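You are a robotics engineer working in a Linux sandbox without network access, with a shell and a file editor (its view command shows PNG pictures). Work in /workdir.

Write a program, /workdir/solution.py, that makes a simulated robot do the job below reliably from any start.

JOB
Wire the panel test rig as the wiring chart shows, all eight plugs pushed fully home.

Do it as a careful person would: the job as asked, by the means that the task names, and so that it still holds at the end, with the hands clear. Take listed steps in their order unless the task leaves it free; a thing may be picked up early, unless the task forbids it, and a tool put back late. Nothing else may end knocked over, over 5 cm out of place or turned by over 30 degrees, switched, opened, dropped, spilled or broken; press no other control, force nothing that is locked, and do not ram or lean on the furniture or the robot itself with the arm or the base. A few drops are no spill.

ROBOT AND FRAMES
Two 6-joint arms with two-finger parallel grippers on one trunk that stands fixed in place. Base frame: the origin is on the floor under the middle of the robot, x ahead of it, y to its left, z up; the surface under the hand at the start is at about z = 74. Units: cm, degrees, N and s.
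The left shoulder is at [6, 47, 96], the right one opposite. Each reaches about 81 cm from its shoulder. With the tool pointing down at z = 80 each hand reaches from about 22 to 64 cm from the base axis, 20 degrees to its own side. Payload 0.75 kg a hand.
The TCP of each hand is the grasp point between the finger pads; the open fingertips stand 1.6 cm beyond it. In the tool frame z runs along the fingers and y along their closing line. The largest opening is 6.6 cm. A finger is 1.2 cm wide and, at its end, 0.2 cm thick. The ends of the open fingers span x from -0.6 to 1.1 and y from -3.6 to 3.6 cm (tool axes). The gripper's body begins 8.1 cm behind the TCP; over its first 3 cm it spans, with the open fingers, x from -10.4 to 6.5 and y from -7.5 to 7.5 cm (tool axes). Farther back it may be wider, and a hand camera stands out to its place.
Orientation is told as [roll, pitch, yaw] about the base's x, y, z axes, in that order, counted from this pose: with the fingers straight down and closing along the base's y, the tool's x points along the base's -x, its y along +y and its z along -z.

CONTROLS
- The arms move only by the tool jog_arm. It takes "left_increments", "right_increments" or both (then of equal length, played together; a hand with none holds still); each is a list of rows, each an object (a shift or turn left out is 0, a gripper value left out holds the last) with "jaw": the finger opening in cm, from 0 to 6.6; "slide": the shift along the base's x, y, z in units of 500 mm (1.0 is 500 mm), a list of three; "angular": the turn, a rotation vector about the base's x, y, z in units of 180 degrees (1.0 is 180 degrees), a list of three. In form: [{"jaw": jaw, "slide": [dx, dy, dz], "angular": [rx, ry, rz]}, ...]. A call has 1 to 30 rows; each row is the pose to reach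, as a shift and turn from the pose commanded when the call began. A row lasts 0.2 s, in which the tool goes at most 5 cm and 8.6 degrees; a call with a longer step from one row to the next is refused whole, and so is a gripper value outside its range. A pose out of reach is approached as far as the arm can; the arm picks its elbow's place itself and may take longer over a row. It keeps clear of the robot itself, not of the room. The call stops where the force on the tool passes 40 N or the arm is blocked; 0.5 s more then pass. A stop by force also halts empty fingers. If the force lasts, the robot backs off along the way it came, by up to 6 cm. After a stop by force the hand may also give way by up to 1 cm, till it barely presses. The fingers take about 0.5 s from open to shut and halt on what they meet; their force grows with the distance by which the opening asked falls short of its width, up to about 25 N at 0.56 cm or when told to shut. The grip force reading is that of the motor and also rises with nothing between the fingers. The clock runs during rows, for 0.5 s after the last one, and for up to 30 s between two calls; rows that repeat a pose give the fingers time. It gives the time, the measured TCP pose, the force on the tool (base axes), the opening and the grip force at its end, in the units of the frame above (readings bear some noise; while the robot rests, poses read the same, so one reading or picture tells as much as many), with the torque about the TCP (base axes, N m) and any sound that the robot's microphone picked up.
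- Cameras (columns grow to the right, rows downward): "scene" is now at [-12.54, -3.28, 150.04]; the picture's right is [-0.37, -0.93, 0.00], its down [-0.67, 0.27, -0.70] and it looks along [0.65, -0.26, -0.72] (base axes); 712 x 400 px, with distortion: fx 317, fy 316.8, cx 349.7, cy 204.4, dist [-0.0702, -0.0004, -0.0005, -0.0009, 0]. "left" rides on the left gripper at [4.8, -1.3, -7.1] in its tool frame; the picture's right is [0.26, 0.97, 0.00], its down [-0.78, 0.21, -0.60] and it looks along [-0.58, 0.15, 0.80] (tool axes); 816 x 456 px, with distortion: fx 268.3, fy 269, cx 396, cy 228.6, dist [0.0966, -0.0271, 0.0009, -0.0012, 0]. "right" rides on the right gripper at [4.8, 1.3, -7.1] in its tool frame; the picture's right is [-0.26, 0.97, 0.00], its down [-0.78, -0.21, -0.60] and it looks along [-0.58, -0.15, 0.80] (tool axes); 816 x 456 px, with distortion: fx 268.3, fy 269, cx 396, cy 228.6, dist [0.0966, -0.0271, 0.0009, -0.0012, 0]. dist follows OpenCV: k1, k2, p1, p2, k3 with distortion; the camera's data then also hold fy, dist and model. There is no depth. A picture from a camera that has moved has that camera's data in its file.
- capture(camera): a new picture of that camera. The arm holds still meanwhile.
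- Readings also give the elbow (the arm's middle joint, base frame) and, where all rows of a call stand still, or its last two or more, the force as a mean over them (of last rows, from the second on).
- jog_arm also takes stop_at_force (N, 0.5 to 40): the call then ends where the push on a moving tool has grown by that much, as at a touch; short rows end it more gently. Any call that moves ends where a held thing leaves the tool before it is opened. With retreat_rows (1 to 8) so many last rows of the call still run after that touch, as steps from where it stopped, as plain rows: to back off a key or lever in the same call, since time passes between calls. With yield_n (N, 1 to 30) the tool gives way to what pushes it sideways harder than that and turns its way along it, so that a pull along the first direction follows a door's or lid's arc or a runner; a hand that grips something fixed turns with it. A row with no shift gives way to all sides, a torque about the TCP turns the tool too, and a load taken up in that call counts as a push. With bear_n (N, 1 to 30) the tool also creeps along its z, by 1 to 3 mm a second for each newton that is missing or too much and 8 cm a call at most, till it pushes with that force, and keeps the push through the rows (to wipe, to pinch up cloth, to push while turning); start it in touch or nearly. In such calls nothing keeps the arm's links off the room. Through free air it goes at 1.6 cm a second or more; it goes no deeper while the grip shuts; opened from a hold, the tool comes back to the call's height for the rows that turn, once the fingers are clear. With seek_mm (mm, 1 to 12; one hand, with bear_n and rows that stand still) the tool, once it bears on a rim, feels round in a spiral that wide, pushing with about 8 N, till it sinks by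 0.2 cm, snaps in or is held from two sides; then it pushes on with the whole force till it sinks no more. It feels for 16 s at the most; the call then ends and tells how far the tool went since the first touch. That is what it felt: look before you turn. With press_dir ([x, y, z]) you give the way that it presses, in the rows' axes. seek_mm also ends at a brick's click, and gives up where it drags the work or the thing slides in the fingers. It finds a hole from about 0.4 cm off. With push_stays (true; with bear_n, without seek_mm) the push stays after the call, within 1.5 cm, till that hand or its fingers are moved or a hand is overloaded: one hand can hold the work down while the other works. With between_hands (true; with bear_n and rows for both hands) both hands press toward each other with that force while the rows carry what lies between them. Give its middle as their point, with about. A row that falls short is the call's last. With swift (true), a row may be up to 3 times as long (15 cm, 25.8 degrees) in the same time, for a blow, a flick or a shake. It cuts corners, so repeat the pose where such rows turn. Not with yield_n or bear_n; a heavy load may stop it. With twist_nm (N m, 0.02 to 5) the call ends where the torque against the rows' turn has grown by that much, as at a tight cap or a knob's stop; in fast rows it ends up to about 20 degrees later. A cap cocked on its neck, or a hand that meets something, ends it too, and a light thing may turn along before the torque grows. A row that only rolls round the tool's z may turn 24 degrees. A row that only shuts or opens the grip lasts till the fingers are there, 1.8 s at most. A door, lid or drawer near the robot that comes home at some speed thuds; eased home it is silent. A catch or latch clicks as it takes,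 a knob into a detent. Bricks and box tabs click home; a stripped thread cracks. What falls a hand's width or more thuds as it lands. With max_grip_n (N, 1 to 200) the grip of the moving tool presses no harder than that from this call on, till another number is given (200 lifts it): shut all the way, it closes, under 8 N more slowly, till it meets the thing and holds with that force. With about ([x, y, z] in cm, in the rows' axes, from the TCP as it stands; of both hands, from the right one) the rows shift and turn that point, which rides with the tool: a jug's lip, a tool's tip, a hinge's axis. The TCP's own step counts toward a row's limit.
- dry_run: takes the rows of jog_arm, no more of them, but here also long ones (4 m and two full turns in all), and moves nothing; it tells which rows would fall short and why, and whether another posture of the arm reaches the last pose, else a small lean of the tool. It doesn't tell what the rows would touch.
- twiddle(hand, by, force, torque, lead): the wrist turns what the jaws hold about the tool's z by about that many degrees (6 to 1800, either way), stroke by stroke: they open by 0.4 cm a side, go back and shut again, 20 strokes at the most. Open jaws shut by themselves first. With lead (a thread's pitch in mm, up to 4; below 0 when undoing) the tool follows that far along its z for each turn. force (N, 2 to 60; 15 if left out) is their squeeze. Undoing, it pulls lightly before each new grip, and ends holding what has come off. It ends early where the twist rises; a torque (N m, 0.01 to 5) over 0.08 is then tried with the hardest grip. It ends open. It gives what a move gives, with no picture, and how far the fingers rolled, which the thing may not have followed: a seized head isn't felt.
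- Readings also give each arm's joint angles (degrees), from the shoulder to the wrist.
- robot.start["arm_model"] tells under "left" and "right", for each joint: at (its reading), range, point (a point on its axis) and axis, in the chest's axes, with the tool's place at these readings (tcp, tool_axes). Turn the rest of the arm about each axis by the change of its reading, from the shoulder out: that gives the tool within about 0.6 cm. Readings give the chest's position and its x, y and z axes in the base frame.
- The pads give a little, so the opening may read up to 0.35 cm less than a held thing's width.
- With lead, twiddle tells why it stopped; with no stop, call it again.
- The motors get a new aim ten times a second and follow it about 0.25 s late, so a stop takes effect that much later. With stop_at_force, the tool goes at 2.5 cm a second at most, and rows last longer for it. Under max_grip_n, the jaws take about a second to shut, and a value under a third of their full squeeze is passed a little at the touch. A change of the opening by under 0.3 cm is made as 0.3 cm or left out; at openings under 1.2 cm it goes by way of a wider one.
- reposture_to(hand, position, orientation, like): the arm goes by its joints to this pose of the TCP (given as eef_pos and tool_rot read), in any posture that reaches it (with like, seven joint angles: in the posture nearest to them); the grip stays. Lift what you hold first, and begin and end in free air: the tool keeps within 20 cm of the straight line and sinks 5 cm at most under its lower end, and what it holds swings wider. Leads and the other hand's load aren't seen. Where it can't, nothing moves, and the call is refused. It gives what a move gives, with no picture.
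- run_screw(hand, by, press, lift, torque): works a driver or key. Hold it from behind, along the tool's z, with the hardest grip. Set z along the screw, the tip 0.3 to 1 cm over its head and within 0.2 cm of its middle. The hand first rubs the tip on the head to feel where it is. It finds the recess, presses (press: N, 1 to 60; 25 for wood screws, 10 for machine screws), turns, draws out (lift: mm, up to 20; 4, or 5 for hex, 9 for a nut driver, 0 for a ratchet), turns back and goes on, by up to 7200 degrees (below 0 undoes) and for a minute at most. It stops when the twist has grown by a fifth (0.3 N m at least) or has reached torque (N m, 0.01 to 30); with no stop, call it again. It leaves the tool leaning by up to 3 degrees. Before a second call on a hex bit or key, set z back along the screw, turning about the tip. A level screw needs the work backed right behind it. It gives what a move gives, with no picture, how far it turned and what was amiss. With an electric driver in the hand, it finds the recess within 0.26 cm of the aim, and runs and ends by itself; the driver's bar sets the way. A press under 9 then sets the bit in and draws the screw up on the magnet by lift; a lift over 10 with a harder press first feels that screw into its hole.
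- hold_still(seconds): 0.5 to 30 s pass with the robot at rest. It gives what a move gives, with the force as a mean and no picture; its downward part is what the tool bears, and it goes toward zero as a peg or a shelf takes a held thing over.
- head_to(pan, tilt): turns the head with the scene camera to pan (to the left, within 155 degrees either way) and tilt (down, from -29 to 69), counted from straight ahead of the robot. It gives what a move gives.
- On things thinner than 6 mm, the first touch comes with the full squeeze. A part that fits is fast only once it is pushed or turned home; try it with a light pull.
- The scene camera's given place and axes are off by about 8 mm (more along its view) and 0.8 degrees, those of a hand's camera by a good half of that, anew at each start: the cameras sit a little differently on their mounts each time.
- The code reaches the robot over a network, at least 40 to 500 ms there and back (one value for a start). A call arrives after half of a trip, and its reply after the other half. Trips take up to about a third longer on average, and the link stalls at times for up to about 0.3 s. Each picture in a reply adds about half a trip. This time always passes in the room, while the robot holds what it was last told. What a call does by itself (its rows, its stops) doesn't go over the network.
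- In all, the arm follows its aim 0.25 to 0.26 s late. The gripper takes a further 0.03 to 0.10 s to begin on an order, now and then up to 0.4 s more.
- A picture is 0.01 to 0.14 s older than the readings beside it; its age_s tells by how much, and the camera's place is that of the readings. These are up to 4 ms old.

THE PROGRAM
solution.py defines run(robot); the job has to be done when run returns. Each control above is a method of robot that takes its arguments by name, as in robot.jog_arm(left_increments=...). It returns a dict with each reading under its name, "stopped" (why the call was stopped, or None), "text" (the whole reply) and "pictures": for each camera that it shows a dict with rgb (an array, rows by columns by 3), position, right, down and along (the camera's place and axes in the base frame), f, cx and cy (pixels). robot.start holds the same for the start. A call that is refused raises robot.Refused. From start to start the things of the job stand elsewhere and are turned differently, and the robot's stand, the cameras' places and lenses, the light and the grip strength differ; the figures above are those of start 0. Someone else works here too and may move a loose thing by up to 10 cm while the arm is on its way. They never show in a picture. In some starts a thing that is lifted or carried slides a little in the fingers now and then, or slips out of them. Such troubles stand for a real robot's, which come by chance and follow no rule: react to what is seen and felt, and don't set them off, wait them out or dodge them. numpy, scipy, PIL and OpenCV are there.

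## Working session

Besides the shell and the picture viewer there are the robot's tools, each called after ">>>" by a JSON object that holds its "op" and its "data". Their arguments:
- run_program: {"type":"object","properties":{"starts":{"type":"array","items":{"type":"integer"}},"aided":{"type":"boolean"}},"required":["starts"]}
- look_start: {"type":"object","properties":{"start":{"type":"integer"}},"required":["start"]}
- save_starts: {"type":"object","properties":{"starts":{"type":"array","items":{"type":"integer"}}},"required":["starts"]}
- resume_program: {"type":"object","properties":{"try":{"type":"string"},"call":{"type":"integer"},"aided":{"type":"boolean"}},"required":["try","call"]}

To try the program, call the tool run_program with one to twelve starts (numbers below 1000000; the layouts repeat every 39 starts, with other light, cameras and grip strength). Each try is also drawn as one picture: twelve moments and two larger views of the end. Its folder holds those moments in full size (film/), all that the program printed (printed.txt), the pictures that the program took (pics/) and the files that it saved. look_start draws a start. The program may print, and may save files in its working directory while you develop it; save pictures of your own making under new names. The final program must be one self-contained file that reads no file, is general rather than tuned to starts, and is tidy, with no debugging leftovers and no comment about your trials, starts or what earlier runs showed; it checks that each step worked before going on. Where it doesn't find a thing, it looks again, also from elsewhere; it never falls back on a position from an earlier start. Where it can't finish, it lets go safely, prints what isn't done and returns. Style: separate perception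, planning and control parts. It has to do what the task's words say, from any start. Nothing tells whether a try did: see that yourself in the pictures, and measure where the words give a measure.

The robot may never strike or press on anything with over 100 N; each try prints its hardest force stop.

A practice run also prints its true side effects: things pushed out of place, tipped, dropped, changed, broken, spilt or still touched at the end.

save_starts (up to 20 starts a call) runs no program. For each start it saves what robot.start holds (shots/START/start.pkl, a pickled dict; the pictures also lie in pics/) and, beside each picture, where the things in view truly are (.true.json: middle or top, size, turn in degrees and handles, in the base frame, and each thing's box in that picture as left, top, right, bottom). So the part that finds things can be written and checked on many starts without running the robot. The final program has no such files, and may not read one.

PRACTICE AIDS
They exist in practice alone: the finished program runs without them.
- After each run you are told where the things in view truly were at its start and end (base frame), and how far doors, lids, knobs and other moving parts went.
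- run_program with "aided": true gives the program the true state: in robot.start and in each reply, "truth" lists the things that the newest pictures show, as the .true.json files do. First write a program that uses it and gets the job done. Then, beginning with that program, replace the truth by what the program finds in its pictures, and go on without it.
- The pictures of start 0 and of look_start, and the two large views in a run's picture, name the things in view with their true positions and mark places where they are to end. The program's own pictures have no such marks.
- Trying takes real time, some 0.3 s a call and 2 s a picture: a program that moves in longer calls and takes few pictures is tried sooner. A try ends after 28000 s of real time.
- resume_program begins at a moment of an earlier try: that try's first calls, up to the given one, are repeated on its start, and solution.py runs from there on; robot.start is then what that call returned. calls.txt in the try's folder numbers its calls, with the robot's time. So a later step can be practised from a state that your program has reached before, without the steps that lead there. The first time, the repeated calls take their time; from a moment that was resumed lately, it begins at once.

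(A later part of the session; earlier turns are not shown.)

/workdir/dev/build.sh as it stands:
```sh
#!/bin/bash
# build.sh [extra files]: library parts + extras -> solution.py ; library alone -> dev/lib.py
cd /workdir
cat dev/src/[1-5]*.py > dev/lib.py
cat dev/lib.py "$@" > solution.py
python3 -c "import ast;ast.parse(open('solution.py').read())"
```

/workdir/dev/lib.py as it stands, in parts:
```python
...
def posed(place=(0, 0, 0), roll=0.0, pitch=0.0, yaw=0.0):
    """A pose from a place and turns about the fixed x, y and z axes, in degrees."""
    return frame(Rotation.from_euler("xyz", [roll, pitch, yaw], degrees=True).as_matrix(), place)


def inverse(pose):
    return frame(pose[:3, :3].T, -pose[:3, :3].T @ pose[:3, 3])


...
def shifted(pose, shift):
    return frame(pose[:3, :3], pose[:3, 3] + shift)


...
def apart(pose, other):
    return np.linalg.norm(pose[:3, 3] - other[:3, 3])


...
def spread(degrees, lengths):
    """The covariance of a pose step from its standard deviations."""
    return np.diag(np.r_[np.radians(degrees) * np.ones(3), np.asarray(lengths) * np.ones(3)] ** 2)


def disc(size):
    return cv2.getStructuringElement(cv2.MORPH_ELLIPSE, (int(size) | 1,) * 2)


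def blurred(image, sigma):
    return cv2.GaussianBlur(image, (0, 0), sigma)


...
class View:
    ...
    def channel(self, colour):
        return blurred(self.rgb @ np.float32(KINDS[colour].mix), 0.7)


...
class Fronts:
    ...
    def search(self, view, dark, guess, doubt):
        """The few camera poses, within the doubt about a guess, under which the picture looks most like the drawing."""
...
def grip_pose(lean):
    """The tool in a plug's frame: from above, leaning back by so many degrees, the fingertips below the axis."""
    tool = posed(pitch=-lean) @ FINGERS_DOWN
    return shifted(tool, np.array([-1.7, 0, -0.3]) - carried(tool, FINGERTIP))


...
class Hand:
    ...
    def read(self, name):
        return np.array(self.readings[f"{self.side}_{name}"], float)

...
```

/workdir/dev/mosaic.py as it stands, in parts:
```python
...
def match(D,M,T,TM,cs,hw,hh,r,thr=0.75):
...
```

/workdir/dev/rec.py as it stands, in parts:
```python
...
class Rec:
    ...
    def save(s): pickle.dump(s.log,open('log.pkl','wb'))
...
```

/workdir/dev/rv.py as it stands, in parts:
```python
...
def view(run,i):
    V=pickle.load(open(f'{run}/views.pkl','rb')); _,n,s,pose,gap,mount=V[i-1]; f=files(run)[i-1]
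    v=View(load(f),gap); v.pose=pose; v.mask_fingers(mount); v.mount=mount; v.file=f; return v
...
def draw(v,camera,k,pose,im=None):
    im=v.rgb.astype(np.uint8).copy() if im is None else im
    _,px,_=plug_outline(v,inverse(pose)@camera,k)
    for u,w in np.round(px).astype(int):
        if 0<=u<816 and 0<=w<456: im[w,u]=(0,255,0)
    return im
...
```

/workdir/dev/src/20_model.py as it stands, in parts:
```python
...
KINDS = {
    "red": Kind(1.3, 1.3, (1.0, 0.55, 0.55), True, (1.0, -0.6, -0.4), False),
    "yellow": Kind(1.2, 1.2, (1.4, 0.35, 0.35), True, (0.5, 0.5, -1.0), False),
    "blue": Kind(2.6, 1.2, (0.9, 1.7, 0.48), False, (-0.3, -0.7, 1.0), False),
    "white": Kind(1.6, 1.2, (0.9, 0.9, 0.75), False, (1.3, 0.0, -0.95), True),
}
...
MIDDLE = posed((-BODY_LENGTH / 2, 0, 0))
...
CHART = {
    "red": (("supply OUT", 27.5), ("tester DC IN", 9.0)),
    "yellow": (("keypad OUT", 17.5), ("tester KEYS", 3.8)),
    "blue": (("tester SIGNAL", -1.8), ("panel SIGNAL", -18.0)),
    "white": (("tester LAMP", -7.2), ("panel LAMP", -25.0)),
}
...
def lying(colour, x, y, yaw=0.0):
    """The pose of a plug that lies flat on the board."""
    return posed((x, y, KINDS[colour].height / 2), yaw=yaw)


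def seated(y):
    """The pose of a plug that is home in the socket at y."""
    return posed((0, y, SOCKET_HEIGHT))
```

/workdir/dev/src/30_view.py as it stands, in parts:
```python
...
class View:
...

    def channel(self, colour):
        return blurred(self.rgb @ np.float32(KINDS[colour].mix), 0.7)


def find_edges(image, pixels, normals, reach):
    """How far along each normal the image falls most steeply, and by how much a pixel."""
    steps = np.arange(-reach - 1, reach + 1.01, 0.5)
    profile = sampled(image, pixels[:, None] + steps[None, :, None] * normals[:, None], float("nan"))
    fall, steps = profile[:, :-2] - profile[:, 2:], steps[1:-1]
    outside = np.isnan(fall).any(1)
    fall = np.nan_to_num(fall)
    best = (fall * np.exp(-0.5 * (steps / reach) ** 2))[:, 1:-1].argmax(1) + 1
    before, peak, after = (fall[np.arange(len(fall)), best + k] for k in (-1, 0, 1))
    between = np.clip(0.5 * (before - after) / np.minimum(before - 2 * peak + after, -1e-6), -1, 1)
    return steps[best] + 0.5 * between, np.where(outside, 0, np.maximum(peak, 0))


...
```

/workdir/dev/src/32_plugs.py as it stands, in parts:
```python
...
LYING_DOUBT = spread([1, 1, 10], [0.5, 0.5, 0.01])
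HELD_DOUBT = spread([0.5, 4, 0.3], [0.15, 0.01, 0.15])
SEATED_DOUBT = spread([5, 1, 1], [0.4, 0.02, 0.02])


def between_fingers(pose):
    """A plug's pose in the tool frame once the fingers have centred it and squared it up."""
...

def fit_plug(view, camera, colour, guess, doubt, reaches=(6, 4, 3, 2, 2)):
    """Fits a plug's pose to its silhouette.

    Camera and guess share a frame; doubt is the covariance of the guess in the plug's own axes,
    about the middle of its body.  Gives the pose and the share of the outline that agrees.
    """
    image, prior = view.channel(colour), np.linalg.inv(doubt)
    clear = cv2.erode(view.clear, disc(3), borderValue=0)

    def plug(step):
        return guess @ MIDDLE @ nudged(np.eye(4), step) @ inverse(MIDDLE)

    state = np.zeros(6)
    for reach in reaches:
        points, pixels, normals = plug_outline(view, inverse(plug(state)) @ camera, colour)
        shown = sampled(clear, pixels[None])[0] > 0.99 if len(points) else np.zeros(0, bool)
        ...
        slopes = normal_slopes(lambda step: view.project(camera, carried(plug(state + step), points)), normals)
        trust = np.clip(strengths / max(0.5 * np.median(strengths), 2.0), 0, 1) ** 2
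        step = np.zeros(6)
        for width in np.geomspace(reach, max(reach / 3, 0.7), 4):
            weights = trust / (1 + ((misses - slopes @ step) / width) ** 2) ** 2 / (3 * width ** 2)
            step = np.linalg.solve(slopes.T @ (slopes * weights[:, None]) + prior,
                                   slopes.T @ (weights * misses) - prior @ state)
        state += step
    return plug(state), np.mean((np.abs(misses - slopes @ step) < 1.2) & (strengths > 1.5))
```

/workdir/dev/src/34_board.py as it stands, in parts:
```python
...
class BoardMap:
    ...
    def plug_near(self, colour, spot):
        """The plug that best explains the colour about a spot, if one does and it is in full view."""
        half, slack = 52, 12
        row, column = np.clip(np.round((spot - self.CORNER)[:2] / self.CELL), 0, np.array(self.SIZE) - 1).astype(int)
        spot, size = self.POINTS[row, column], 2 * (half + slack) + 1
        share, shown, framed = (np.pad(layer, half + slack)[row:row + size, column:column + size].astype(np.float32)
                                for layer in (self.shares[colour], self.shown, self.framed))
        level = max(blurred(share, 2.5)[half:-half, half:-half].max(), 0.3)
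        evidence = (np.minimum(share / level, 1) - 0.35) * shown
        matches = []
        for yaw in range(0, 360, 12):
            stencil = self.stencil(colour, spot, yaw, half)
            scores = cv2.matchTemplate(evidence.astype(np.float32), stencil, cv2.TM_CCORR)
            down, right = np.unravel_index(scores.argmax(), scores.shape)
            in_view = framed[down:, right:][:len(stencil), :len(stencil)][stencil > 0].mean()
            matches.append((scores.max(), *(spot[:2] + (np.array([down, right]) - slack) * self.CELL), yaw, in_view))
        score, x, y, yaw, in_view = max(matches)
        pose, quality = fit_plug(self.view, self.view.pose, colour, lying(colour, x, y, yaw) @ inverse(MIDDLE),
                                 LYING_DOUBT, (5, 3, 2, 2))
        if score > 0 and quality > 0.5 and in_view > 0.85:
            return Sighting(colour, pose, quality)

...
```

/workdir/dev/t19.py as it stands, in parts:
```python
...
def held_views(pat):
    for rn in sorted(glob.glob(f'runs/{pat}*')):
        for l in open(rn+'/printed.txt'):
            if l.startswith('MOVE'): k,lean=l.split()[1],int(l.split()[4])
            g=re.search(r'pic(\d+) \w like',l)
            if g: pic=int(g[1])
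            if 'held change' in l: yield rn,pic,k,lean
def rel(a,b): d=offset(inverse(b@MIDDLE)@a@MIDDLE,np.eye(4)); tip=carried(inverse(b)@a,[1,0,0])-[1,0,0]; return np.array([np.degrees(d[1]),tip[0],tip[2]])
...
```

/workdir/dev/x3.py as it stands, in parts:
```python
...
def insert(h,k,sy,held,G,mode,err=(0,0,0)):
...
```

```bash
cd /workdir && ls -la runs/016_start11; tail -5 runs/016_start11/printed.txt; time python3 dev/t19.py
```

```text
total 984
drwxr-xr-x  4 agent agent   4096 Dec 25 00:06 .
drwxr-xr-x 20 agent agent   4096 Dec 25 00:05 ..
-rw-r--r--  1 agent agent   2771 Jan  1  1970 calls.txt
drwxr-xr-x  2 agent agent   4096 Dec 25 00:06 film
-rw-r--r--  1 agent agent 911678 Jan  1  1970 film.png
drwxr-xr-x  2 agent agent   4096 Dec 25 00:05 pics
-rw-r--r--  1 agent agent   3019 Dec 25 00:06 printed.txt
-rw-r--r--  1 agent agent  68293 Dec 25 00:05 solution.py
-32 20 0 25 right hand would fall short: row 1 (row 1: the arm would meet the robot's body; short by 1.0 cm and 1.0 degrees; no clear posture reaches the last pose from here; it does with the tool turned by [-10.0, 11.0, -4.0] degrees about the base axes)
-32 30 0 27 right hand would fall short: row 1 (row 1: the arm would meet the robot's body; short by 1.1 cm and 1.0 degrees; no clear posture reaches the last pose from here; it does with the tool turned by [-9.0, 11.0, -5.0] degrees about the base axes)
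-32 20 -40 24 right hand would fall short: row 1 (row 1: the arm would meet the robot's body; short by 1.8 cm and 3.0 degrees; no clear posture reaches the last pose from here; it does with the tool turned by [-1.0, 15.0, -4.0] degrees about the base axes)
-32 20 40 30 right hand would fall short: row 1 (row 1: the arm can't take that pose from this posture; short by 0.6 cm and 1.0 degrees; another posture of the arm reaches the last pose)
-32 0 40 23 right hand would fall short: row 1 (row 1: the arm would meet the robot's body; short by 0.9 cm and 1.0 degrees; no clear posture reaches the last pose from here; it does with the tool turned by [-10.0, 11.0, 0.0] degrees about the base axes)
014_start37 10 red q1.00 [-0.14 -0.11 -0.12] wide q1.00 [ 0. -0. -0.]  0.01/q1.00 0.02/q1.00 0.01/q1.00 0.01/q1.00 0.01/q1.00
014_start37 15 white q0.91 [ 1.72 -0.27 -0.26] wide q0.91 [ 0.3  -0.02  0.  ]  0.01/q0.91 0.00/q0.91 0.01/q0.91 0.00/q0.91 0.00/q0.91
014_start37 35 blue q0.99 [-0.01  0.09  0.11] wide q0.99 [-0.11  0.    0.  ]  0.01/q0.99 0.00/q0.99 0.02/q0.99 0.02/q0.99 0.01/q0.99
014_start37 36 blue q0.98 [-2.17  0.07  0.24] wide q0.98 [-0.07 -0.    0.01]  0.01/q0.98 0.01/q0.98 0.01/q0.98 0.00/q0.98 0.00/q0.98
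014_start37 41 blue q1.00 [-0.88 -0.15 -0.1 ] wide q1.00 [ 0.04 -0.   -0.  ]  0.00/q1.00 0.00/q1.00 0.00/q1.00 0.01/q1.00 0.01/q1.00
014_start37 46 red q1.00 [ 0.61 -0.13 -0.18] wide q1.00 [ 0.09 -0.   -0.  ]  0.01/q1.00 0.00/q1.00 0.00/q1.00 0.01/q1.00 0.00/q1.00
014_start37 60 yellow q1.00 [-0.32 -0.13 -0.  ] wide q1.00 [ 0.2  -0.02  0.01]  0.01/q1.00 0.01/q1.00 0.01/q1.00 0.00/q1.00 0.00/q1.00
014_start37 65 yellow q1.00 [ 0.09 -0.04 -0.  ] wide q1.00 [-0.07 -0.01  0.01]  0.01/q1.00 0.02/q1.00 0.01/q1.00 0.01/q1.00 0.00/q1.00
014_start37 66 yellow q1.00 [-6.58 -0.06  0.34] wide q1.00 [-0.91 -0.01  0.04]  0.02/q1.00 0.01/q1.00 0.02/q1.00 0.01/q1.00 0.01/q1.00
014_start37 71 white q0.73 [ 1.67 -0.19 -0.24] wide q0.77 [ 0.02 -0.01  0.01]  0.00/q0.76 0.71/q0.60 0.71/q0.61 0.72/q0.63 0.71/q0.61
015_start11 10 red q1.00 [ 0.55 -0.13 -0.18] wide q1.00 [-0.24  0.01 -0.  ]  0.01/q1.00 0.01/q1.00 0.00/q1.00 0.01/q1.00 0.00/q1.00
015_start11 15 white q0.22 [ 0.79 -0.02 -0.03] wide q0.33 [ 2.62 -0.25  0.14]  0.42/q0.73 0.53/q0.49 0.42/q0.75 0.42/q0.74 0.42/q0.72
015_start11 32 blue q0.98 [ 0.09 -0.26 -0.19] wide q0.98 [-0.4   0.01  0.  ]  0.02/q0.98 0.02/q0.98 0.02/q0.98 0.01/q0.97 0.01/q0.97
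015_start11 37 blue q0.12 [0.77 0.04 0.02] wide q0.19 [ 2.62 -0.28  0.18]  0.52/q0.96 0.52/q0.96 0.52/q0.97 0.92/q0.24 0.52/q0.97
015_start11 48 red q1.00 [ 0.23 -0.27 -0.25] wide q1.00 [ 0.17 -0.01 -0.  ]  0.02/q1.00 0.00/q1.00 0.01/q1.00 0.00/q1.00 0.01/q1.00
015_start11 68 yellow q1.00 [ 1.42 -0.07 -0.14] wide q1.00 [ 0.01 -0.   -0.  ]  0.05/q1.00 0.01/q1.00 0.00/q1.00 0.01/q1.00 0.03/q1.00
015_start11 112 white q0.58 [ 0.73 -0.29 -0.13] wide q0.60 [ 0.32 -0.04  0.03]  0.95/q0.55 0.94/q0.55 0.01/q0.60 0.94/q0.54 0.95/q0.55
015_start0 10 red q1.00 [ 0.45 -0.23 -0.29] wide q1.00 [-0.23  0.01 -0.  ]  0.01/q1.00 0.00/q1.00 0.01/q1.00 0.02/q1.00 0.01/q1.00
015_start0 15 white q0.24 [-1.87  0.04  0.23] wide q0.29 [ 0.23 -0.15  0.09]  0.46/q0.59 0.43/q0.57 0.43/q0.56 0.46/q0.60 0.44/q0.57
015_start0 41 blue q1.00 [-2.89 -0.14 -0.1 ] wide q1.00 [-0.37  0.02 -0.  ]  0.00/q1.00 0.01/q1.00 0.01/q1.00 0.00/q1.00 0.02/q1.00
015_start0 46 blue q0.97 [-0.47 -0.23 -0.15] wide q0.97 [-0.17  0.    0.01]  0.01/q0.98 0.01/q0.98 0.01/q0.99 0.01/q0.97 0.00/q0.97
015_start0 111 yellow q1.00 [-2.61 -0.01  0.04] wide q1.00 [-0.25  0.01  0.  ]  0.01/q1.00 0.00/q1.00 0.01/q1.00 0.01/q1.00 0.01/q1.00
015_start0 116 yellow q1.00 [ 0.45 -0.24 -0.25] wide q1.00 [-0.11 -0.01  0.  ]  0.01/q1.00 0.01/q1.00 0.01/q1.00 0.01/q1.00 0.01/q1.00
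015_start0 121 white q0.17 [-5.18  0.01  0.39] wide q0.62 [-6.39 -0.47  0.37]  0.00/q0.62 0.02/q0.61 0.02/q0.62 0.01/q0.60 0.02/q0.63
015_start0 122 white q0.70 [ 3.78 -0.26 -0.34] wide q0.72 [ 0.39 -0.03  0.01]  0.01/q0.70 0.00/q0.71 0.00/q0.71 0.01/q0.71 0.00/q0.71
real	0m3.781s
user	0m3.914s
sys	0m0.087s
```

```bash
cd /workdir && cat > dev/t20.py <<'E'
import sys; sys.path.insert(0,'dev')
from t19 import *
ims=[]
L=[x for p in ('014','015') for x in held_views(p) if x[2]=='white']
for rn,pic,k,lean in L:
    v=view(rn,pic); c=np.s_[150:330,300:520]
    rgb=v.rgb[::-1,::-1][c]; ch=v.channel(k)[::-1,::-1][c]
    lg=np.log(blurred(v.rgb,0.8)+10)[::-1,::-1][c]; rb=lg[...,0]-lg[...,2]
    def n(a): a=np.clip((a-np.percentile(a,1))/(np.percentile(a,99)-np.percentile(a,1)),0,1)*255; return np.dstack([a]*3)
    ims.append(np.hstack([np.clip(rgb*1.3,0,255),n(ch),n(rb)]).astype(np.uint8)); print(rn,pic)
while len(ims)%2: ims.append(0*ims[0])
im=np.vstack([np.hstack(ims[i:i+2]) for i in range(0,len(ims),2)])
Image.fromarray(im).resize((int(im.shape[1]*1.4),int(im.shape[0]*1.4)),Image.LANCZOS).save('view/a.png')
E
python3 dev/t20.py
```

```text
runs/014_start37 15
runs/014_start37 71
runs/015_start0 15
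runs/015_start0 121
runs/015_start0 122
runs/015_start11 15
runs/015_start11 112
runs/015_start21 15
runs/015_start21 69
```

View /workdir/view/a.png

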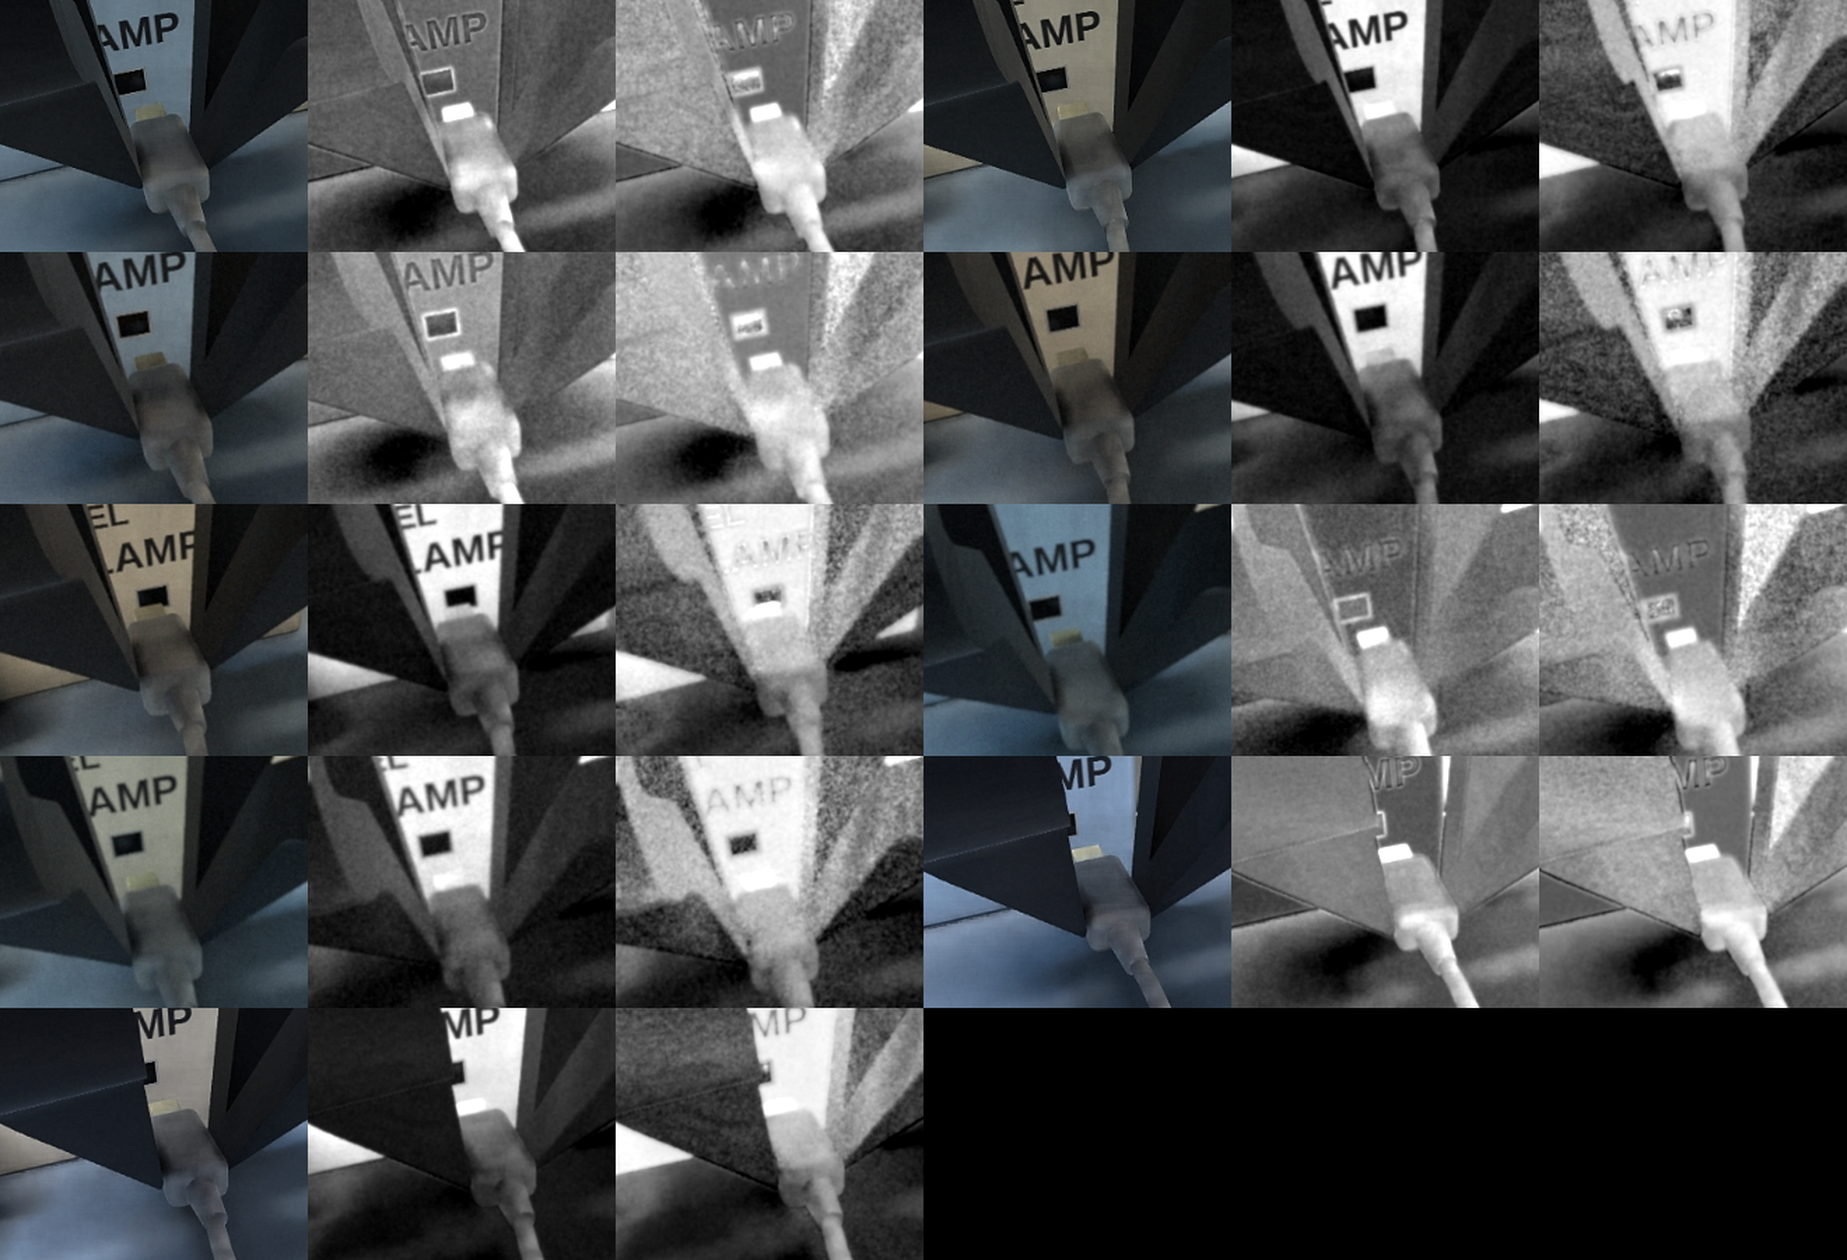

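```bash
cd /workdir && python3 - <<'E'
import re
p='dev/src/30_view.py'; s=open(p).read()
s=s.replace('''    def channel(self, colour):
        return blurred(self.rgb @ np.float32(KINDS[colour].mix), 0.7)
''','''    def channel(self, colour):
        """The picture in the mix of colours in which a plug is brighter than the board."""
        return blurred(self.rgb @ np.float32(KINDS[colour].mix), 0.7)

    def tones(self):
        """Brightness and warmth of colour, alike in light and in shadow."""
        return np.log(blurred(self.rgb, 0.9) + 10) @ np.float32([[15, 70], [15, 0], [15, -70]])
''')
s=s.replace('''    """How far along each normal the image falls most steeply, and by how much a pixel."""
''','''    """How far along each normal the image falls (with several channels: changes) most steeply, and by how much."""
''')
s=s.replace('''    outside = np.isnan(fall).any(1)
''','''    if fall.ndim == 3:
        fall = np.linalg.norm(fall, axis=2)
    outside = np.isnan(fall).any(1)
''')
open(p,'w').write(s)
p='dev/src/32_plugs.py'; s=open(p).read()
s=s.replace('''def fit_plug(view, camera, colour, guess, doubt, reaches=(6, 4, 3, 2, 2)):''','''def fit_plug(view, camera, colour, guess, doubt, reaches=(6, 4, 3, 2, 2), image=None):''')
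s=s.replace('''    image, prior = view.channel(colour), np.linalg.inv(doubt)
''','''    image, prior = view.channel(colour) if image is None else image, np.linalg.inv(doubt)
''')
open(p,'w').write(s)
E
dev/build.sh; cat > dev/t21.py <<'E'
import sys; sys.path.insert(0,'dev')
from t19 import *
rng=np.random.default_rng(1); ims=[]
L=[x for p in ('014','015') for x in held_views(p) if x[2]=='white']
W=spread([0.5, 12, 0.3], [0.5, 0.01, 0.4])
for rn,pic,k,lean in L:
    v=view(rn,pic); nom=inverse(grip_pose(lean)); T=v.tones(); F=[]
    t=time.time()
    for dx,dz,p in itertools.product((-.6,0,.6),(-.4,0,.4),(-12,0,12)):
        g=nom@MIDDLE@posed((dx,0,dz),pitch=p)@inverse(MIDDLE); F.append(fit_plug(v,v.mount,k,g,W,(12,8,5,3,2,2),T))
    F.sort(key=lambda f:-f[1]); b=F[0][0]
    print(rn[5:],pic,'%.1fs'%(time.time()-t),rel(b,nom),' '.join('%.2f/%.2f'%(np.abs(rel(c,b)[1:]).max(),q) for c,q in F[::2]))
    v.rgb=np.clip(v.rgb*1.8,0,255); ims.append(draw(v,v.mount,k,b)[::-1,::-1][150:330,300:520])
while len(ims)%3: ims.append(0*ims[0])
im=np.vstack([np.hstack(ims[i:i+3]) for i in range(0,len(ims),3)])
Image.fromarray(im).resize((int(im.shape[1]*2.2),int(im.shape[0]*2.2)),Image.LANCZOS).save('view/a.png')
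E
python3 dev/t21.py
```

```text
014_start37 15 0.4s [ 1.67 -0.28 -0.27] 0.00/0.98 0.02/0.95 0.02/0.89 0.52/0.73 0.52/0.72 0.76/0.67 0.77/0.65 0.78/0.64 0.74/0.60 0.73/0.58 1.12/0.34 0.93/0.30 0.96/0.27 0.37/0.25
014_start37 71 0.4s [ 0.99 -0.16 -0.25] 0.00/0.94 0.04/0.90 0.53/0.72 0.54/0.70 0.54/0.69 0.79/0.61 0.81/0.58 0.76/0.57 0.81/0.55 1.75/0.43 0.92/0.30 0.38/0.30 0.97/0.29 0.95/0.27
015_start0 15 0.3s [ 2.55 -0.45 -0.26] 0.00/0.89 0.00/0.89 0.01/0.88 0.02/0.88 0.48/0.73 0.95/0.58 0.93/0.54 0.93/0.53 1.68/0.39 0.60/0.33 0.56/0.29 0.97/0.27 1.00/0.26 1.08/0.24
015_start0 121 0.4s [ 1.64 -0.28 -0.18] 0.00/0.89 0.02/0.87 0.02/0.87 0.51/0.76 0.50/0.74 0.96/0.60 0.95/0.58 0.95/0.57 0.93/0.53 0.63/0.39 0.65/0.37 0.65/0.35 0.52/0.33 0.73/0.29
015_start0 122 0.3s [ 3.23 -0.29 -0.29] 0.00/0.89 0.01/0.87 0.01/0.87 0.01/0.86 0.03/0.85 0.62/0.67 0.59/0.62 0.59/0.62 0.57/0.60 0.84/0.56 1.13/0.41 1.04/0.38 1.07/0.29 0.93/0.22
015_start11 15 0.3s [ 2.46 -0.54 -0.28] 0.00/0.80 0.01/0.79 0.01/0.79 0.01/0.78 0.03/0.77 0.74/0.57 0.72/0.55 1.62/0.49 1.15/0.36 0.95/0.35 0.89/0.34 1.22/0.27 0.89/0.20 1.57/0.14
015_start11 112 0.3s [24.43  0.31 -1.22] 0.00/0.85 0.91/0.78 0.94/0.75 0.89/0.72 0.87/0.70 1.74/0.56 0.84/0.55 1.62/0.53 1.76/0.52 1.32/0.34 1.42/0.30 1.42/0.26 1.37/0.26 1.47/0.21
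015_start21 15 0.3s [ 0.44 -0.02 -0.1 ] 0.00/0.94 0.01/0.92 0.02/0.90 0.01/0.89 0.02/0.89 0.03/0.86 0.04/0.86 0.53/0.63 0.53/0.62 0.53/0.62 0.67/0.58 0.35/0.51 0.46/0.48 0.78/0.12
015_start21 69 0.3s [ 0.3  -0.14 -0.09] 0.00/0.93 0.02/0.89 0.02/0.88 0.03/0.86 0.02/0.86 0.01/0.83 0.55/0.67 0.55/0.66 0.56/0.66 0.95/0.62 0.95/0.57 0.51/0.52 1.16/0.22 1.01/0.15
```

View /workdir/view/a.png

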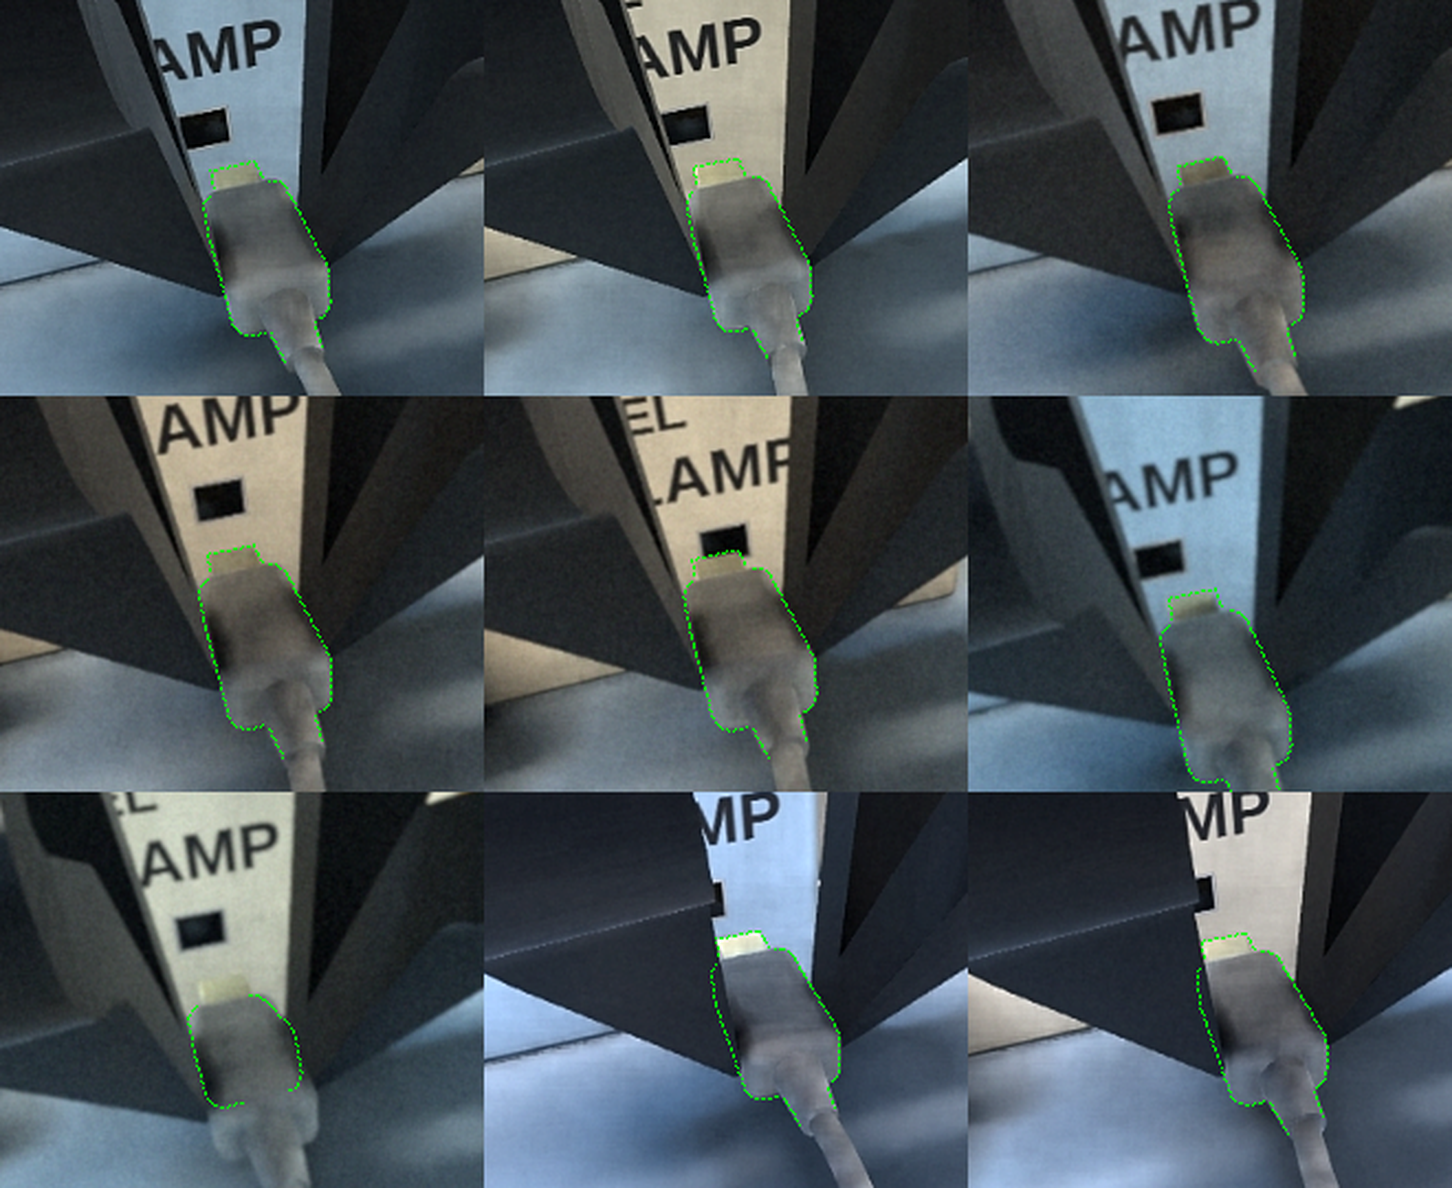

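```bash
cd /workdir && python3 - <<'E'
p='dev/src/32_plugs.py'; s=open(p).read()
s=s.replace("HELD_DOUBT = spread([0.5, 4, 0.3], [0.15, 0.01, 0.15])","HELD_DOUBT = spread([0.5, 8, 0.3], [0.4, 0.01, 0.3])")
s=s.replace('''    return plug(state), np.mean((np.abs(misses - slopes @ step) < 1.2) & (strengths > 1.5))
''','''    return plug(state), np.mean((np.abs(misses - slopes @ step) < 1.2) & (strengths > 1.5))


def refit_plug(view, camera, colour, expected, doubt, starts):
    """Fits a plug near a box, from several starts about its expected pose; of good fits the nearest wins."""
    image = view.tones() if KINDS[colour].pale else view.channel(colour)
    fits = [fit_plug(view, camera, colour, expected @ MIDDLE @ start @ inverse(MIDDLE), doubt, (8, 5, 3, 2, 2), image)
            for start in starts]
    return max(fits, key=lambda fit: fit[1] - 0.2 * apart(fit[0], expected))
''')
s=s.replace('''SEATED_DOUBT = spread([5, 1, 1], [0.4, 0.02, 0.02])
''','''SEATED_DOUBT = spread([5, 1, 1], [0.4, 0.02, 0.02])
HELD_STARTS = [posed((x, 0, z), pitch=pitch) for x in (0, -0.5, 0.5) for z in (0, -0.4, 0.4) for pitch in (0, -12, 12)]
SEATED_STARTS = [posed((x, 0, 0)) for x in (0, -0.4, -0.8)]
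''')
open(p,'w').write(s)
E
dev/build.sh; cat > dev/t21.py <<'E'
import sys; sys.path.insert(0,'dev')
from t19 import *
rng=np.random.default_rng(1); ims=[]
L=[x for p in ('014','015') for x in held_views(p)]
for rn,pic,k,lean in L:
    v=view(rn,pic); nom=inverse(grip_pose(lean))
    t=time.time(); b,q=refit_plug(v,v.mount,k,nom,HELD_DOUBT,HELD_STARTS); o=''
    for i in range(4):
        g=b@MIDDLE@posed((rng.uniform(-.7,.7),0,rng.uniform(-.5,.5)),pitch=rng.uniform(-18,18))@inverse(MIDDLE); c,qc=refit_plug(v,v.mount,k,g,HELD_DOUBT,HELD_STARTS); o+=' %.2f/q%.2f'%(np.abs(rel(c,b)[1:]).max(),qc)
    print(rn[5:],pic,k,'q%.2f'%q,rel(b,nom),o)
E
python3 dev/t21.py
cat > dev/t22.py <<'E'
import sys; sys.path.insert(0,'dev')
from t19 import *
for rn in sorted(glob.glob('runs/01[45]*')):
    o=[]
    for l in open(rn+'/printed.txt'):
        g=re.search(r'pic(\d+) \w like',l)
        if g: pic=int(g[1])
        if l.startswith('   inspect'):
            g=re.match(r'   inspect (\w+) \((\S+) (\S+) (\S+) \| (\S+) .* q(\S+)',l); k=g[1]; v=view(rn,pic)
            y=min((y for _,y in CHART[k]),key=lambda y:abs(y-float(g[3]))); G=seated(y)@posed(roll=round(float(g[5])/15)*15)
            p,q=refit_plug(v,v.pose,k,G,SEATED_DOUBT,SEATED_STARTS)
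            # a socket with no plug
            e,qe=refit_plug(v,v.pose,k,shifted(G,[0,2.9,0]),SEATED_DOUBT,SEATED_STARTS)
            o.append(f'{k[0]} {g[2]}/{g[6]}>{p[0,3]:.2f}/{q:.2f} (none {qe:.2f})')
    print(rn,*o,sep='\n   ')
E
python3 dev/t22.py | grep -v "^   [rby]"
```

```text
014_start37 10 red q1.00 [-0.73 -0.11 -0.08]  0.08/q1.00 0.08/q1.00 0.09/q1.00 0.04/q1.00
014_start37 15 white q0.97 [ 1.39 -0.26 -0.27]  0.04/q0.99 0.03/q0.98 0.02/q0.98 0.02/q0.97
014_start37 35 blue q0.99 [0.34 0.07 0.11]  0.02/q0.99 0.01/q0.99 0.02/q0.99 0.63/q0.94
014_start37 36 blue q0.99 [-1.29  0.02  0.25]  0.01/q0.99 0.02/q0.99 0.09/q0.98 0.08/q0.98
014_start37 41 blue q1.00 [-1.52 -0.12 -0.1 ]  0.05/q1.00 0.08/q1.00 0.03/q1.00 0.00/q1.00
014_start37 46 red q1.00 [-0.19 -0.1  -0.18]  0.05/q1.00 0.10/q1.00 0.06/q1.00 0.03/q1.00
014_start37 60 yellow q1.00 [-0.45 -0.11 -0.01]  0.01/q1.00 0.12/q1.00 0.02/q1.00 0.11/q1.00
014_start37 65 yellow q1.00 [-0.78 -0.01  0.  ]  0.05/q1.00 0.06/q1.00 0.12/q1.00 0.05/q1.00
014_start37 66 yellow q1.00 [-7.37 -0.06  0.36]  0.05/q1.00 0.05/q1.00 0.02/q1.00 0.05/q1.00
014_start37 71 white q0.93 [ 0.99 -0.18 -0.24]  0.02/q0.93 0.03/q0.94 0.01/q0.94 0.01/q0.93
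015_start0 10 red q1.00 [-0.66 -0.21 -0.28]  0.02/q1.00 0.04/q1.00 0.03/q1.00 0.04/q1.00
015_start0 15 white q0.88 [ 2.23 -0.43 -0.27]  0.02/q0.88 0.00/q0.88 0.03/q0.90 0.03/q0.87
015_start0 41 blue q1.00 [-3.46 -0.1  -0.1 ]  0.04/q1.00 0.02/q1.00 0.05/q1.00 0.02/q1.00
015_start0 46 blue q0.97 [-0.33 -0.25 -0.15]  0.02/q1.00 0.00/q0.98 0.01/q0.99 0.03/q1.00
015_start0 111 yellow q1.00 [-3.37 -0.    0.06]  0.04/q1.00 0.04/q1.00 0.03/q1.00 0.03/q1.00
015_start0 116 yellow q1.00 [-1.12 -0.21 -0.23]  0.06/q1.00 0.08/q1.00 0.03/q1.00 0.03/q1.00
015_start0 121 white q0.92 [ 1.35 -0.27 -0.19]  0.02/q0.92 0.01/q0.92 0.00/q0.91 0.01/q0.91
015_start0 122 white q0.88 [ 3.58 -0.31 -0.29]  0.01/q0.91 0.01/q0.90 0.02/q0.89 0.01/q0.90
015_start11 10 red q1.00 [-1.4  -0.05 -0.15]  0.10/q1.00 0.18/q1.00 0.11/q1.00 0.07/q1.00
015_start11 15 white q0.81 [ 1.97 -0.49 -0.31]  0.03/q0.80 0.52/q0.79 0.03/q0.80 0.04/q0.80
015_start11 32 blue q0.98 [-0.08 -0.25 -0.19]  0.01/q0.99 0.06/q0.98 0.02/q0.98 0.02/q0.99
015_start11 37 blue q0.98 [ 1.27 -0.34 -0.31]  0.01/q0.98 0.01/q0.97 0.00/q0.98 0.11/q0.97
015_start11 48 red q1.00 [-0.71 -0.24 -0.25]  0.02/q1.00 0.00/q1.00 0.10/q1.00 0.00/q1.00
015_start11 68 yellow q1.00 [ 1.02 -0.05 -0.14]  0.04/q1.00 0.09/q1.00 0.05/q1.00 0.01/q1.00
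015_start11 112 white q0.83 [ 2.1  -0.33 -0.15]  0.01/q0.81 1.71/q0.75 0.02/q0.82 0.01/q0.81
015_start21 10 red q1.00 [-1.59 -0.16 -0.15]  0.08/q1.00 0.03/q1.00 0.13/q1.00 0.07/q1.00
015_start21 15 white q0.97 [ 0.36 -0.04 -0.08]  0.00/q0.96 0.00/q0.96 0.00/q0.97 0.01/q0.96
015_start21 32 blue q1.00 [-0.41  0.07  0.14]  0.02/q1.00 0.04/q1.00 0.03/q1.00 0.03/q1.00
015_start21 37 blue q0.91 [-0.77 -0.12 -0.03]  0.63/q0.83 0.02/q0.91 0.02/q0.91 0.02/q0.92
015_start21 42 red q1.00 [ 0.15 -0.04 -0.06]  0.09/q1.00 0.04/q1.00 0.08/q1.00 0.03/q1.00
015_start21 59 yellow q1.00 [ 0.07 -0.06 -0.09]  0.10/q1.00 0.11/q1.00 0.03/q1.00 0.11/q1.00
015_start21 64 yellow q1.00 [-0.57 -0.41 -0.23]  0.10/q1.00 0.21/q1.00 0.08/q1.00 0.14/q1.00
015_start21 69 white q0.96 [ 0.49 -0.16 -0.08]  0.01/q0.95 0.01/q0.89 0.01/q0.93 0.01/q0.92
runs/014_start37
   w -0.02/0.86>-0.04/0.87 (none 0.00)
   w -0.03/0.86>-0.04/0.86 (none 0.03)
   w -0.02/0.87>-0.04/0.88 (none 0.20)
runs/015_start0
   w -0.03/0.82>-0.05/0.84 (none 0.00)
   w -0.08/0.86>-0.09/0.80 (none 0.03)
   w -0.03/0.82>-0.06/0.88 (none 0.16)
runs/015_start11
   w -0.07/0.79>-0.09/0.86 (none 0.00)
   w -0.04/0.88>-0.05/0.82 (none 0.05)
   w -0.06/0.84>-0.07/0.83 (none 0.21)
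runs/015_start21
   w -0.03/0.88>-0.05/0.88 (none 0.00)
   w -0.00/0.88>-0.02/0.88 (none 0.01)
   w -0.02/0.86>-0.05/0.87 (none 0.20)
```

```bash
cd /workdir && python3 - <<'E'
p='dev/src/32_plugs.py'; s=open(p).read()
s=s.replace('''    return max(fits, key=lambda fit: fit[1] - 0.2 * apart(fit[0], expected))
''','''    best, _ = max(fits, key=lambda fit: fit[1] - 0.12 * apart(fit[0], expected))
    return fit_plug(view, camera, colour, best, doubt, (3, 3, 2, 2, 2), image)
''')
s=s.replace('''def fit_plug(view, camera, colour, guess, doubt, reaches=(6, 4, 3, 2, 2), image=None):
    """Fits a plug's pose to its silhouette.
''','''def fit_plug(view, image, camera, colour, guess, doubt, reaches):
    """Fits a plug's pose to its silhouette in an image made from the view.
''')
s=s.replace('''    image, prior = view.channel(colour) if image is None else image, np.linalg.inv(doubt)
    clear = cv2.erode(view.clear, disc(3), borderValue=0)
''','''    prior, clear = np.linalg.inv(doubt), cv2.erode(view.clear, disc(3), borderValue=0)
''')
s=s.replace("fit_plug(view, camera, colour, expected @ MIDDLE @ start @ inverse(MIDDLE), doubt, (8, 5, 3, 2, 2), image)","fit_plug(view, image, camera, colour, expected @ MIDDLE @ start @ inverse(MIDDLE), doubt, (8, 5, 3, 2, 2))")
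s=s.replace("fit_plug(view, camera, colour, best, doubt, (3, 3, 2, 2, 2), image)","fit_plug(view, image, camera, colour, best, doubt, (3, 3, 2, 2, 2))")
open(p,'w').write(s)
p='dev/src/34_board.py'; s=open(p).read()
s=s.replace('''        pose, quality = fit_plug(self.view, self.view.pose, colour, lying(colour, x, y, yaw) @ inverse(MIDDLE),
                                 LYING_DOUBT, (5, 3, 2, 2))''','''        pose, quality = fit_plug(self.view, self.view.channel(colour), self.view.pose, colour,
                                 lying(colour, x, y, yaw) @ inverse(MIDDLE), LYING_DOUBT, (5, 3, 2, 2))''')
open(p,'w').write(s)
E
dev/build.sh; python3 dev/t21.py; python3 dev/t22.py | grep  "^   [rby]" | tr '\n' ' '
```

```text
014_start37 10 red q1.00 [-0.18 -0.11 -0.12]  0.00/q1.00 0.03/q1.00 0.03/q1.00 0.02/q1.00
014_start37 15 white q0.97 [ 1.97 -0.29 -0.26]  0.02/q0.98 0.02/q0.98 0.02/q0.97 0.03/q0.93
014_start37 35 blue q0.99 [0.08 0.08 0.12]  0.02/q0.99 0.02/q0.98 0.02/q0.98 0.02/q0.99
014_start37 36 blue q0.98 [-2.    0.05  0.25]  0.00/q0.98 0.00/q0.98 0.01/q0.98 0.01/q0.98
014_start37 41 blue q1.00 [-1.1  -0.14 -0.1 ]  0.01/q1.00 0.00/q1.00 0.00/q1.00 0.01/q1.00
014_start37 46 red q1.00 [ 0.32 -0.12 -0.18]  0.01/q1.00 0.00/q1.00 0.02/q1.00 0.01/q1.00
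014_start37 60 yellow q1.00 [-0.27 -0.14  0.01]  0.01/q1.00 0.02/q1.00 0.01/q1.00 0.02/q1.00
014_start37 65 yellow q1.00 [-0.25 -0.02 -0.  ]  0.01/q1.00 0.01/q1.00 0.00/q1.00 0.02/q1.00
014_start37 66 yellow q1.00 [-7.69 -0.08  0.38]  0.01/q1.00 0.00/q1.00 0.01/q1.00 0.01/q1.00
014_start37 71 white q0.93 [ 1.48 -0.2  -0.23]  0.02/q0.93 0.02/q0.93 0.02/q0.91 0.02/q0.92
015_start0 10 red q1.00 [-0.16 -0.22 -0.29]  0.01/q1.00 0.01/q1.00 0.00/q1.00 0.01/q1.00
015_start0 15 white q0.86 [ 2.49 -0.45 -0.26]  0.01/q0.83 0.01/q0.83 0.02/q0.86 0.02/q0.86
015_start0 41 blue q1.00 [-3.41 -0.11 -0.1 ]  0.01/q1.00 0.01/q1.00 0.02/q1.00 0.02/q1.00
015_start0 46 blue q0.97 [-0.57 -0.23 -0.15]  0.00/q0.99 0.01/q0.99 0.01/q0.98 0.01/q0.99
015_start0 111 yellow q1.00 [-3.03 -0.    0.05]  0.02/q1.00 0.01/q1.00 0.00/q1.00 0.02/q1.00
015_start0 116 yellow q1.00 [-0.22 -0.23 -0.24]  0.03/q1.00 0.04/q1.00 0.02/q1.00 0.00/q1.00
015_start0 121 white q0.88 [ 1.89 -0.3  -0.17]  0.02/q0.89 0.02/q0.89 0.02/q0.89 0.02/q0.89
015_start0 122 white q0.90 [ 3.5  -0.3  -0.29]  0.01/q0.90 0.01/q0.90 0.01/q0.90 0.01/q0.91
015_start11 10 red q1.00 [ 0.01 -0.11 -0.18]  0.01/q1.00 0.02/q1.00 0.01/q1.00 0.02/q1.00
015_start11 15 white q0.78 [ 2.6  -0.55 -0.27]  0.03/q0.79 0.29/q0.80 0.03/q0.79 0.03/q0.79
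015_start11 32 blue q0.97 [-0.61 -0.24 -0.18]  0.01/q1.00 0.02/q0.99 0.02/q1.00 0.00/q1.00
015_start11 37 blue q0.97 [ 1.21 -0.33 -0.31]  0.00/q0.98 0.00/q0.96 0.01/q0.97 0.03/q0.98
015_start11 48 red q1.00 [-0.01 -0.27 -0.25]  0.00/q1.00 0.00/q1.00 0.02/q1.00 0.02/q1.00
015_start11 68 yellow q1.00 [ 1.15 -0.05 -0.14]  0.03/q1.00 0.01/q1.00 0.00/q1.00 0.02/q1.00
015_start11 112 white q0.79 [ 2.62 -0.35 -0.15]  0.01/q0.79 1.11/q0.72 0.01/q0.80 0.01/q0.81
015_start21 10 red q1.00 [-0.91 -0.2  -0.14]  0.03/q1.00 0.02/q1.00 0.02/q1.00 0.02/q1.00
015_start21 15 white q0.89 [ 0.75 -0.04 -0.09]  0.01/q0.86 0.01/q0.86 0.01/q0.88 0.02/q0.86
015_start21 32 blue q1.00 [-0.92  0.07  0.16]  0.01/q1.00 0.00/q1.00 0.01/q1.00 0.01/q1.00
015_start21 37 blue q0.91 [-0.38 -0.14 -0.03]  0.01/q0.91 0.01/q0.91 0.00/q0.91 0.01/q0.91
015_start21 42 red q1.00 [ 0.42 -0.05 -0.06]  0.02/q1.00 0.04/q1.00 0.01/q1.00 0.01/q1.00
015_start21 59 yellow q1.00 [ 0.05 -0.02 -0.12]  0.02/q1.00 0.01/q1.00 0.01/q1.00 0.02/q1.00
015_start21 64 yellow q1.00 [ 0.66 -0.38 -0.34]  0.01/q1.00 0.04/q1.00 0.02/q1.00 0.04/q1.00
015_start21 69 white q0.84 [ 0.09 -0.14 -0.08]  0.02/q0.92 0.01/q0.84 0.01/q0.84 0.01/q0.86
   r -0.03/1.00>-0.03/1.00 (none 0.06)    b 0.03/1.00>0.03/1.00 (none 0.00)    b 0.02/1.00>0.03/1.00 (none 0.00)    r -0.01/1.00>-0.01/1.00 (none 0.02)    y -0.02/1.00>-0.02/1.00 (none 0.00)    y 0.01/1.00>0.00/0.99 (none 0.00)    r -0.02/1.00>-0.02/1.00 (none 0.04)    b 0.00/1.00>0.01/1.00 (none 0.00)    b 0.01/1.00>0.01/1.00 (none 0.00)    r -0.00/1.00>-0.00/1.00 (none 0.02)    y -0.01/1.00>-0.01/1.00 (none 0.00)    y 0.02/1.00>0.02/1.00 (none 0.00)    r 0.01/1.00>0.01/1.00 (none 0.00)    b 0.04/1.00>0.04/1.00 (none 0.00)    b 0.07/1.00>0.07/1.00 (none 0.00)    y 0.03/1.00>0.03/1.00 (none 0.00)    y 0.02/1.00>0.02/1.00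 (none 0.00)    r 0.00/1.00>0.00/1.00 (none 0.00)    b 0.01/1.00>0.01/1.00 (none 0.00)    b -0.02/1.00>-0.02/1.00 (none 0.00)    y 0.01/1.00>0.01/1.00 (none 0.00)    y 0.02/1.00>0.02/1.00 (none 0.00)    r 0.03/1.00>0.03/1.00 (none 0.00)    b 0.04/1.00>0.04/1.00 (none 0.01)    b 0.06/1.00>0.06/1.00 (none 0.00)    r 0.02/1.00>0.01/1.00 (none 0.08)    y 0.01/1.00>0.00/1.00 (none 0.00)    r 0.02/1.00>0.02/1.00 (none 0.00)    b 0.00/1.00>-0.00/1.00 (none 0.00)    b -0.02/1.00>-0.03/1.00 (none 0.00)    r 0.00/1.00>0.01/1.00 (none 0.06)    y 0.01/1.00>0.01/1.00 (none 0.00)    r 0.02/1.00>0.02/1.00 (none 0.02)    b 0.03/1.00>0.04/1.00 (none 0.00)    b 0.03/1.00>0.03/1.00 (none 0.00)    r 0.02/1.00>0.02/1.00 (none 0.02)    y 0.03/1.00>0.02/1.00 (none 0.00)    y 0.01/1.00>0.01/1.00 (none 0.06)    r 0.01/1.00>0.01/1.00 (none 0.00)    b 0.01/1.00>0.01/1.00 (none 0.00)    b 0.01/1.00>0.01/1.00 (none 0.00)    r 0.02/1.00>0.02/1.00 (none 0.04)    y 0.02/1.00>0.01/1.00 (none 0.00)    y 0.02/1.00>0.02/1.00 (none 0.00) 
```

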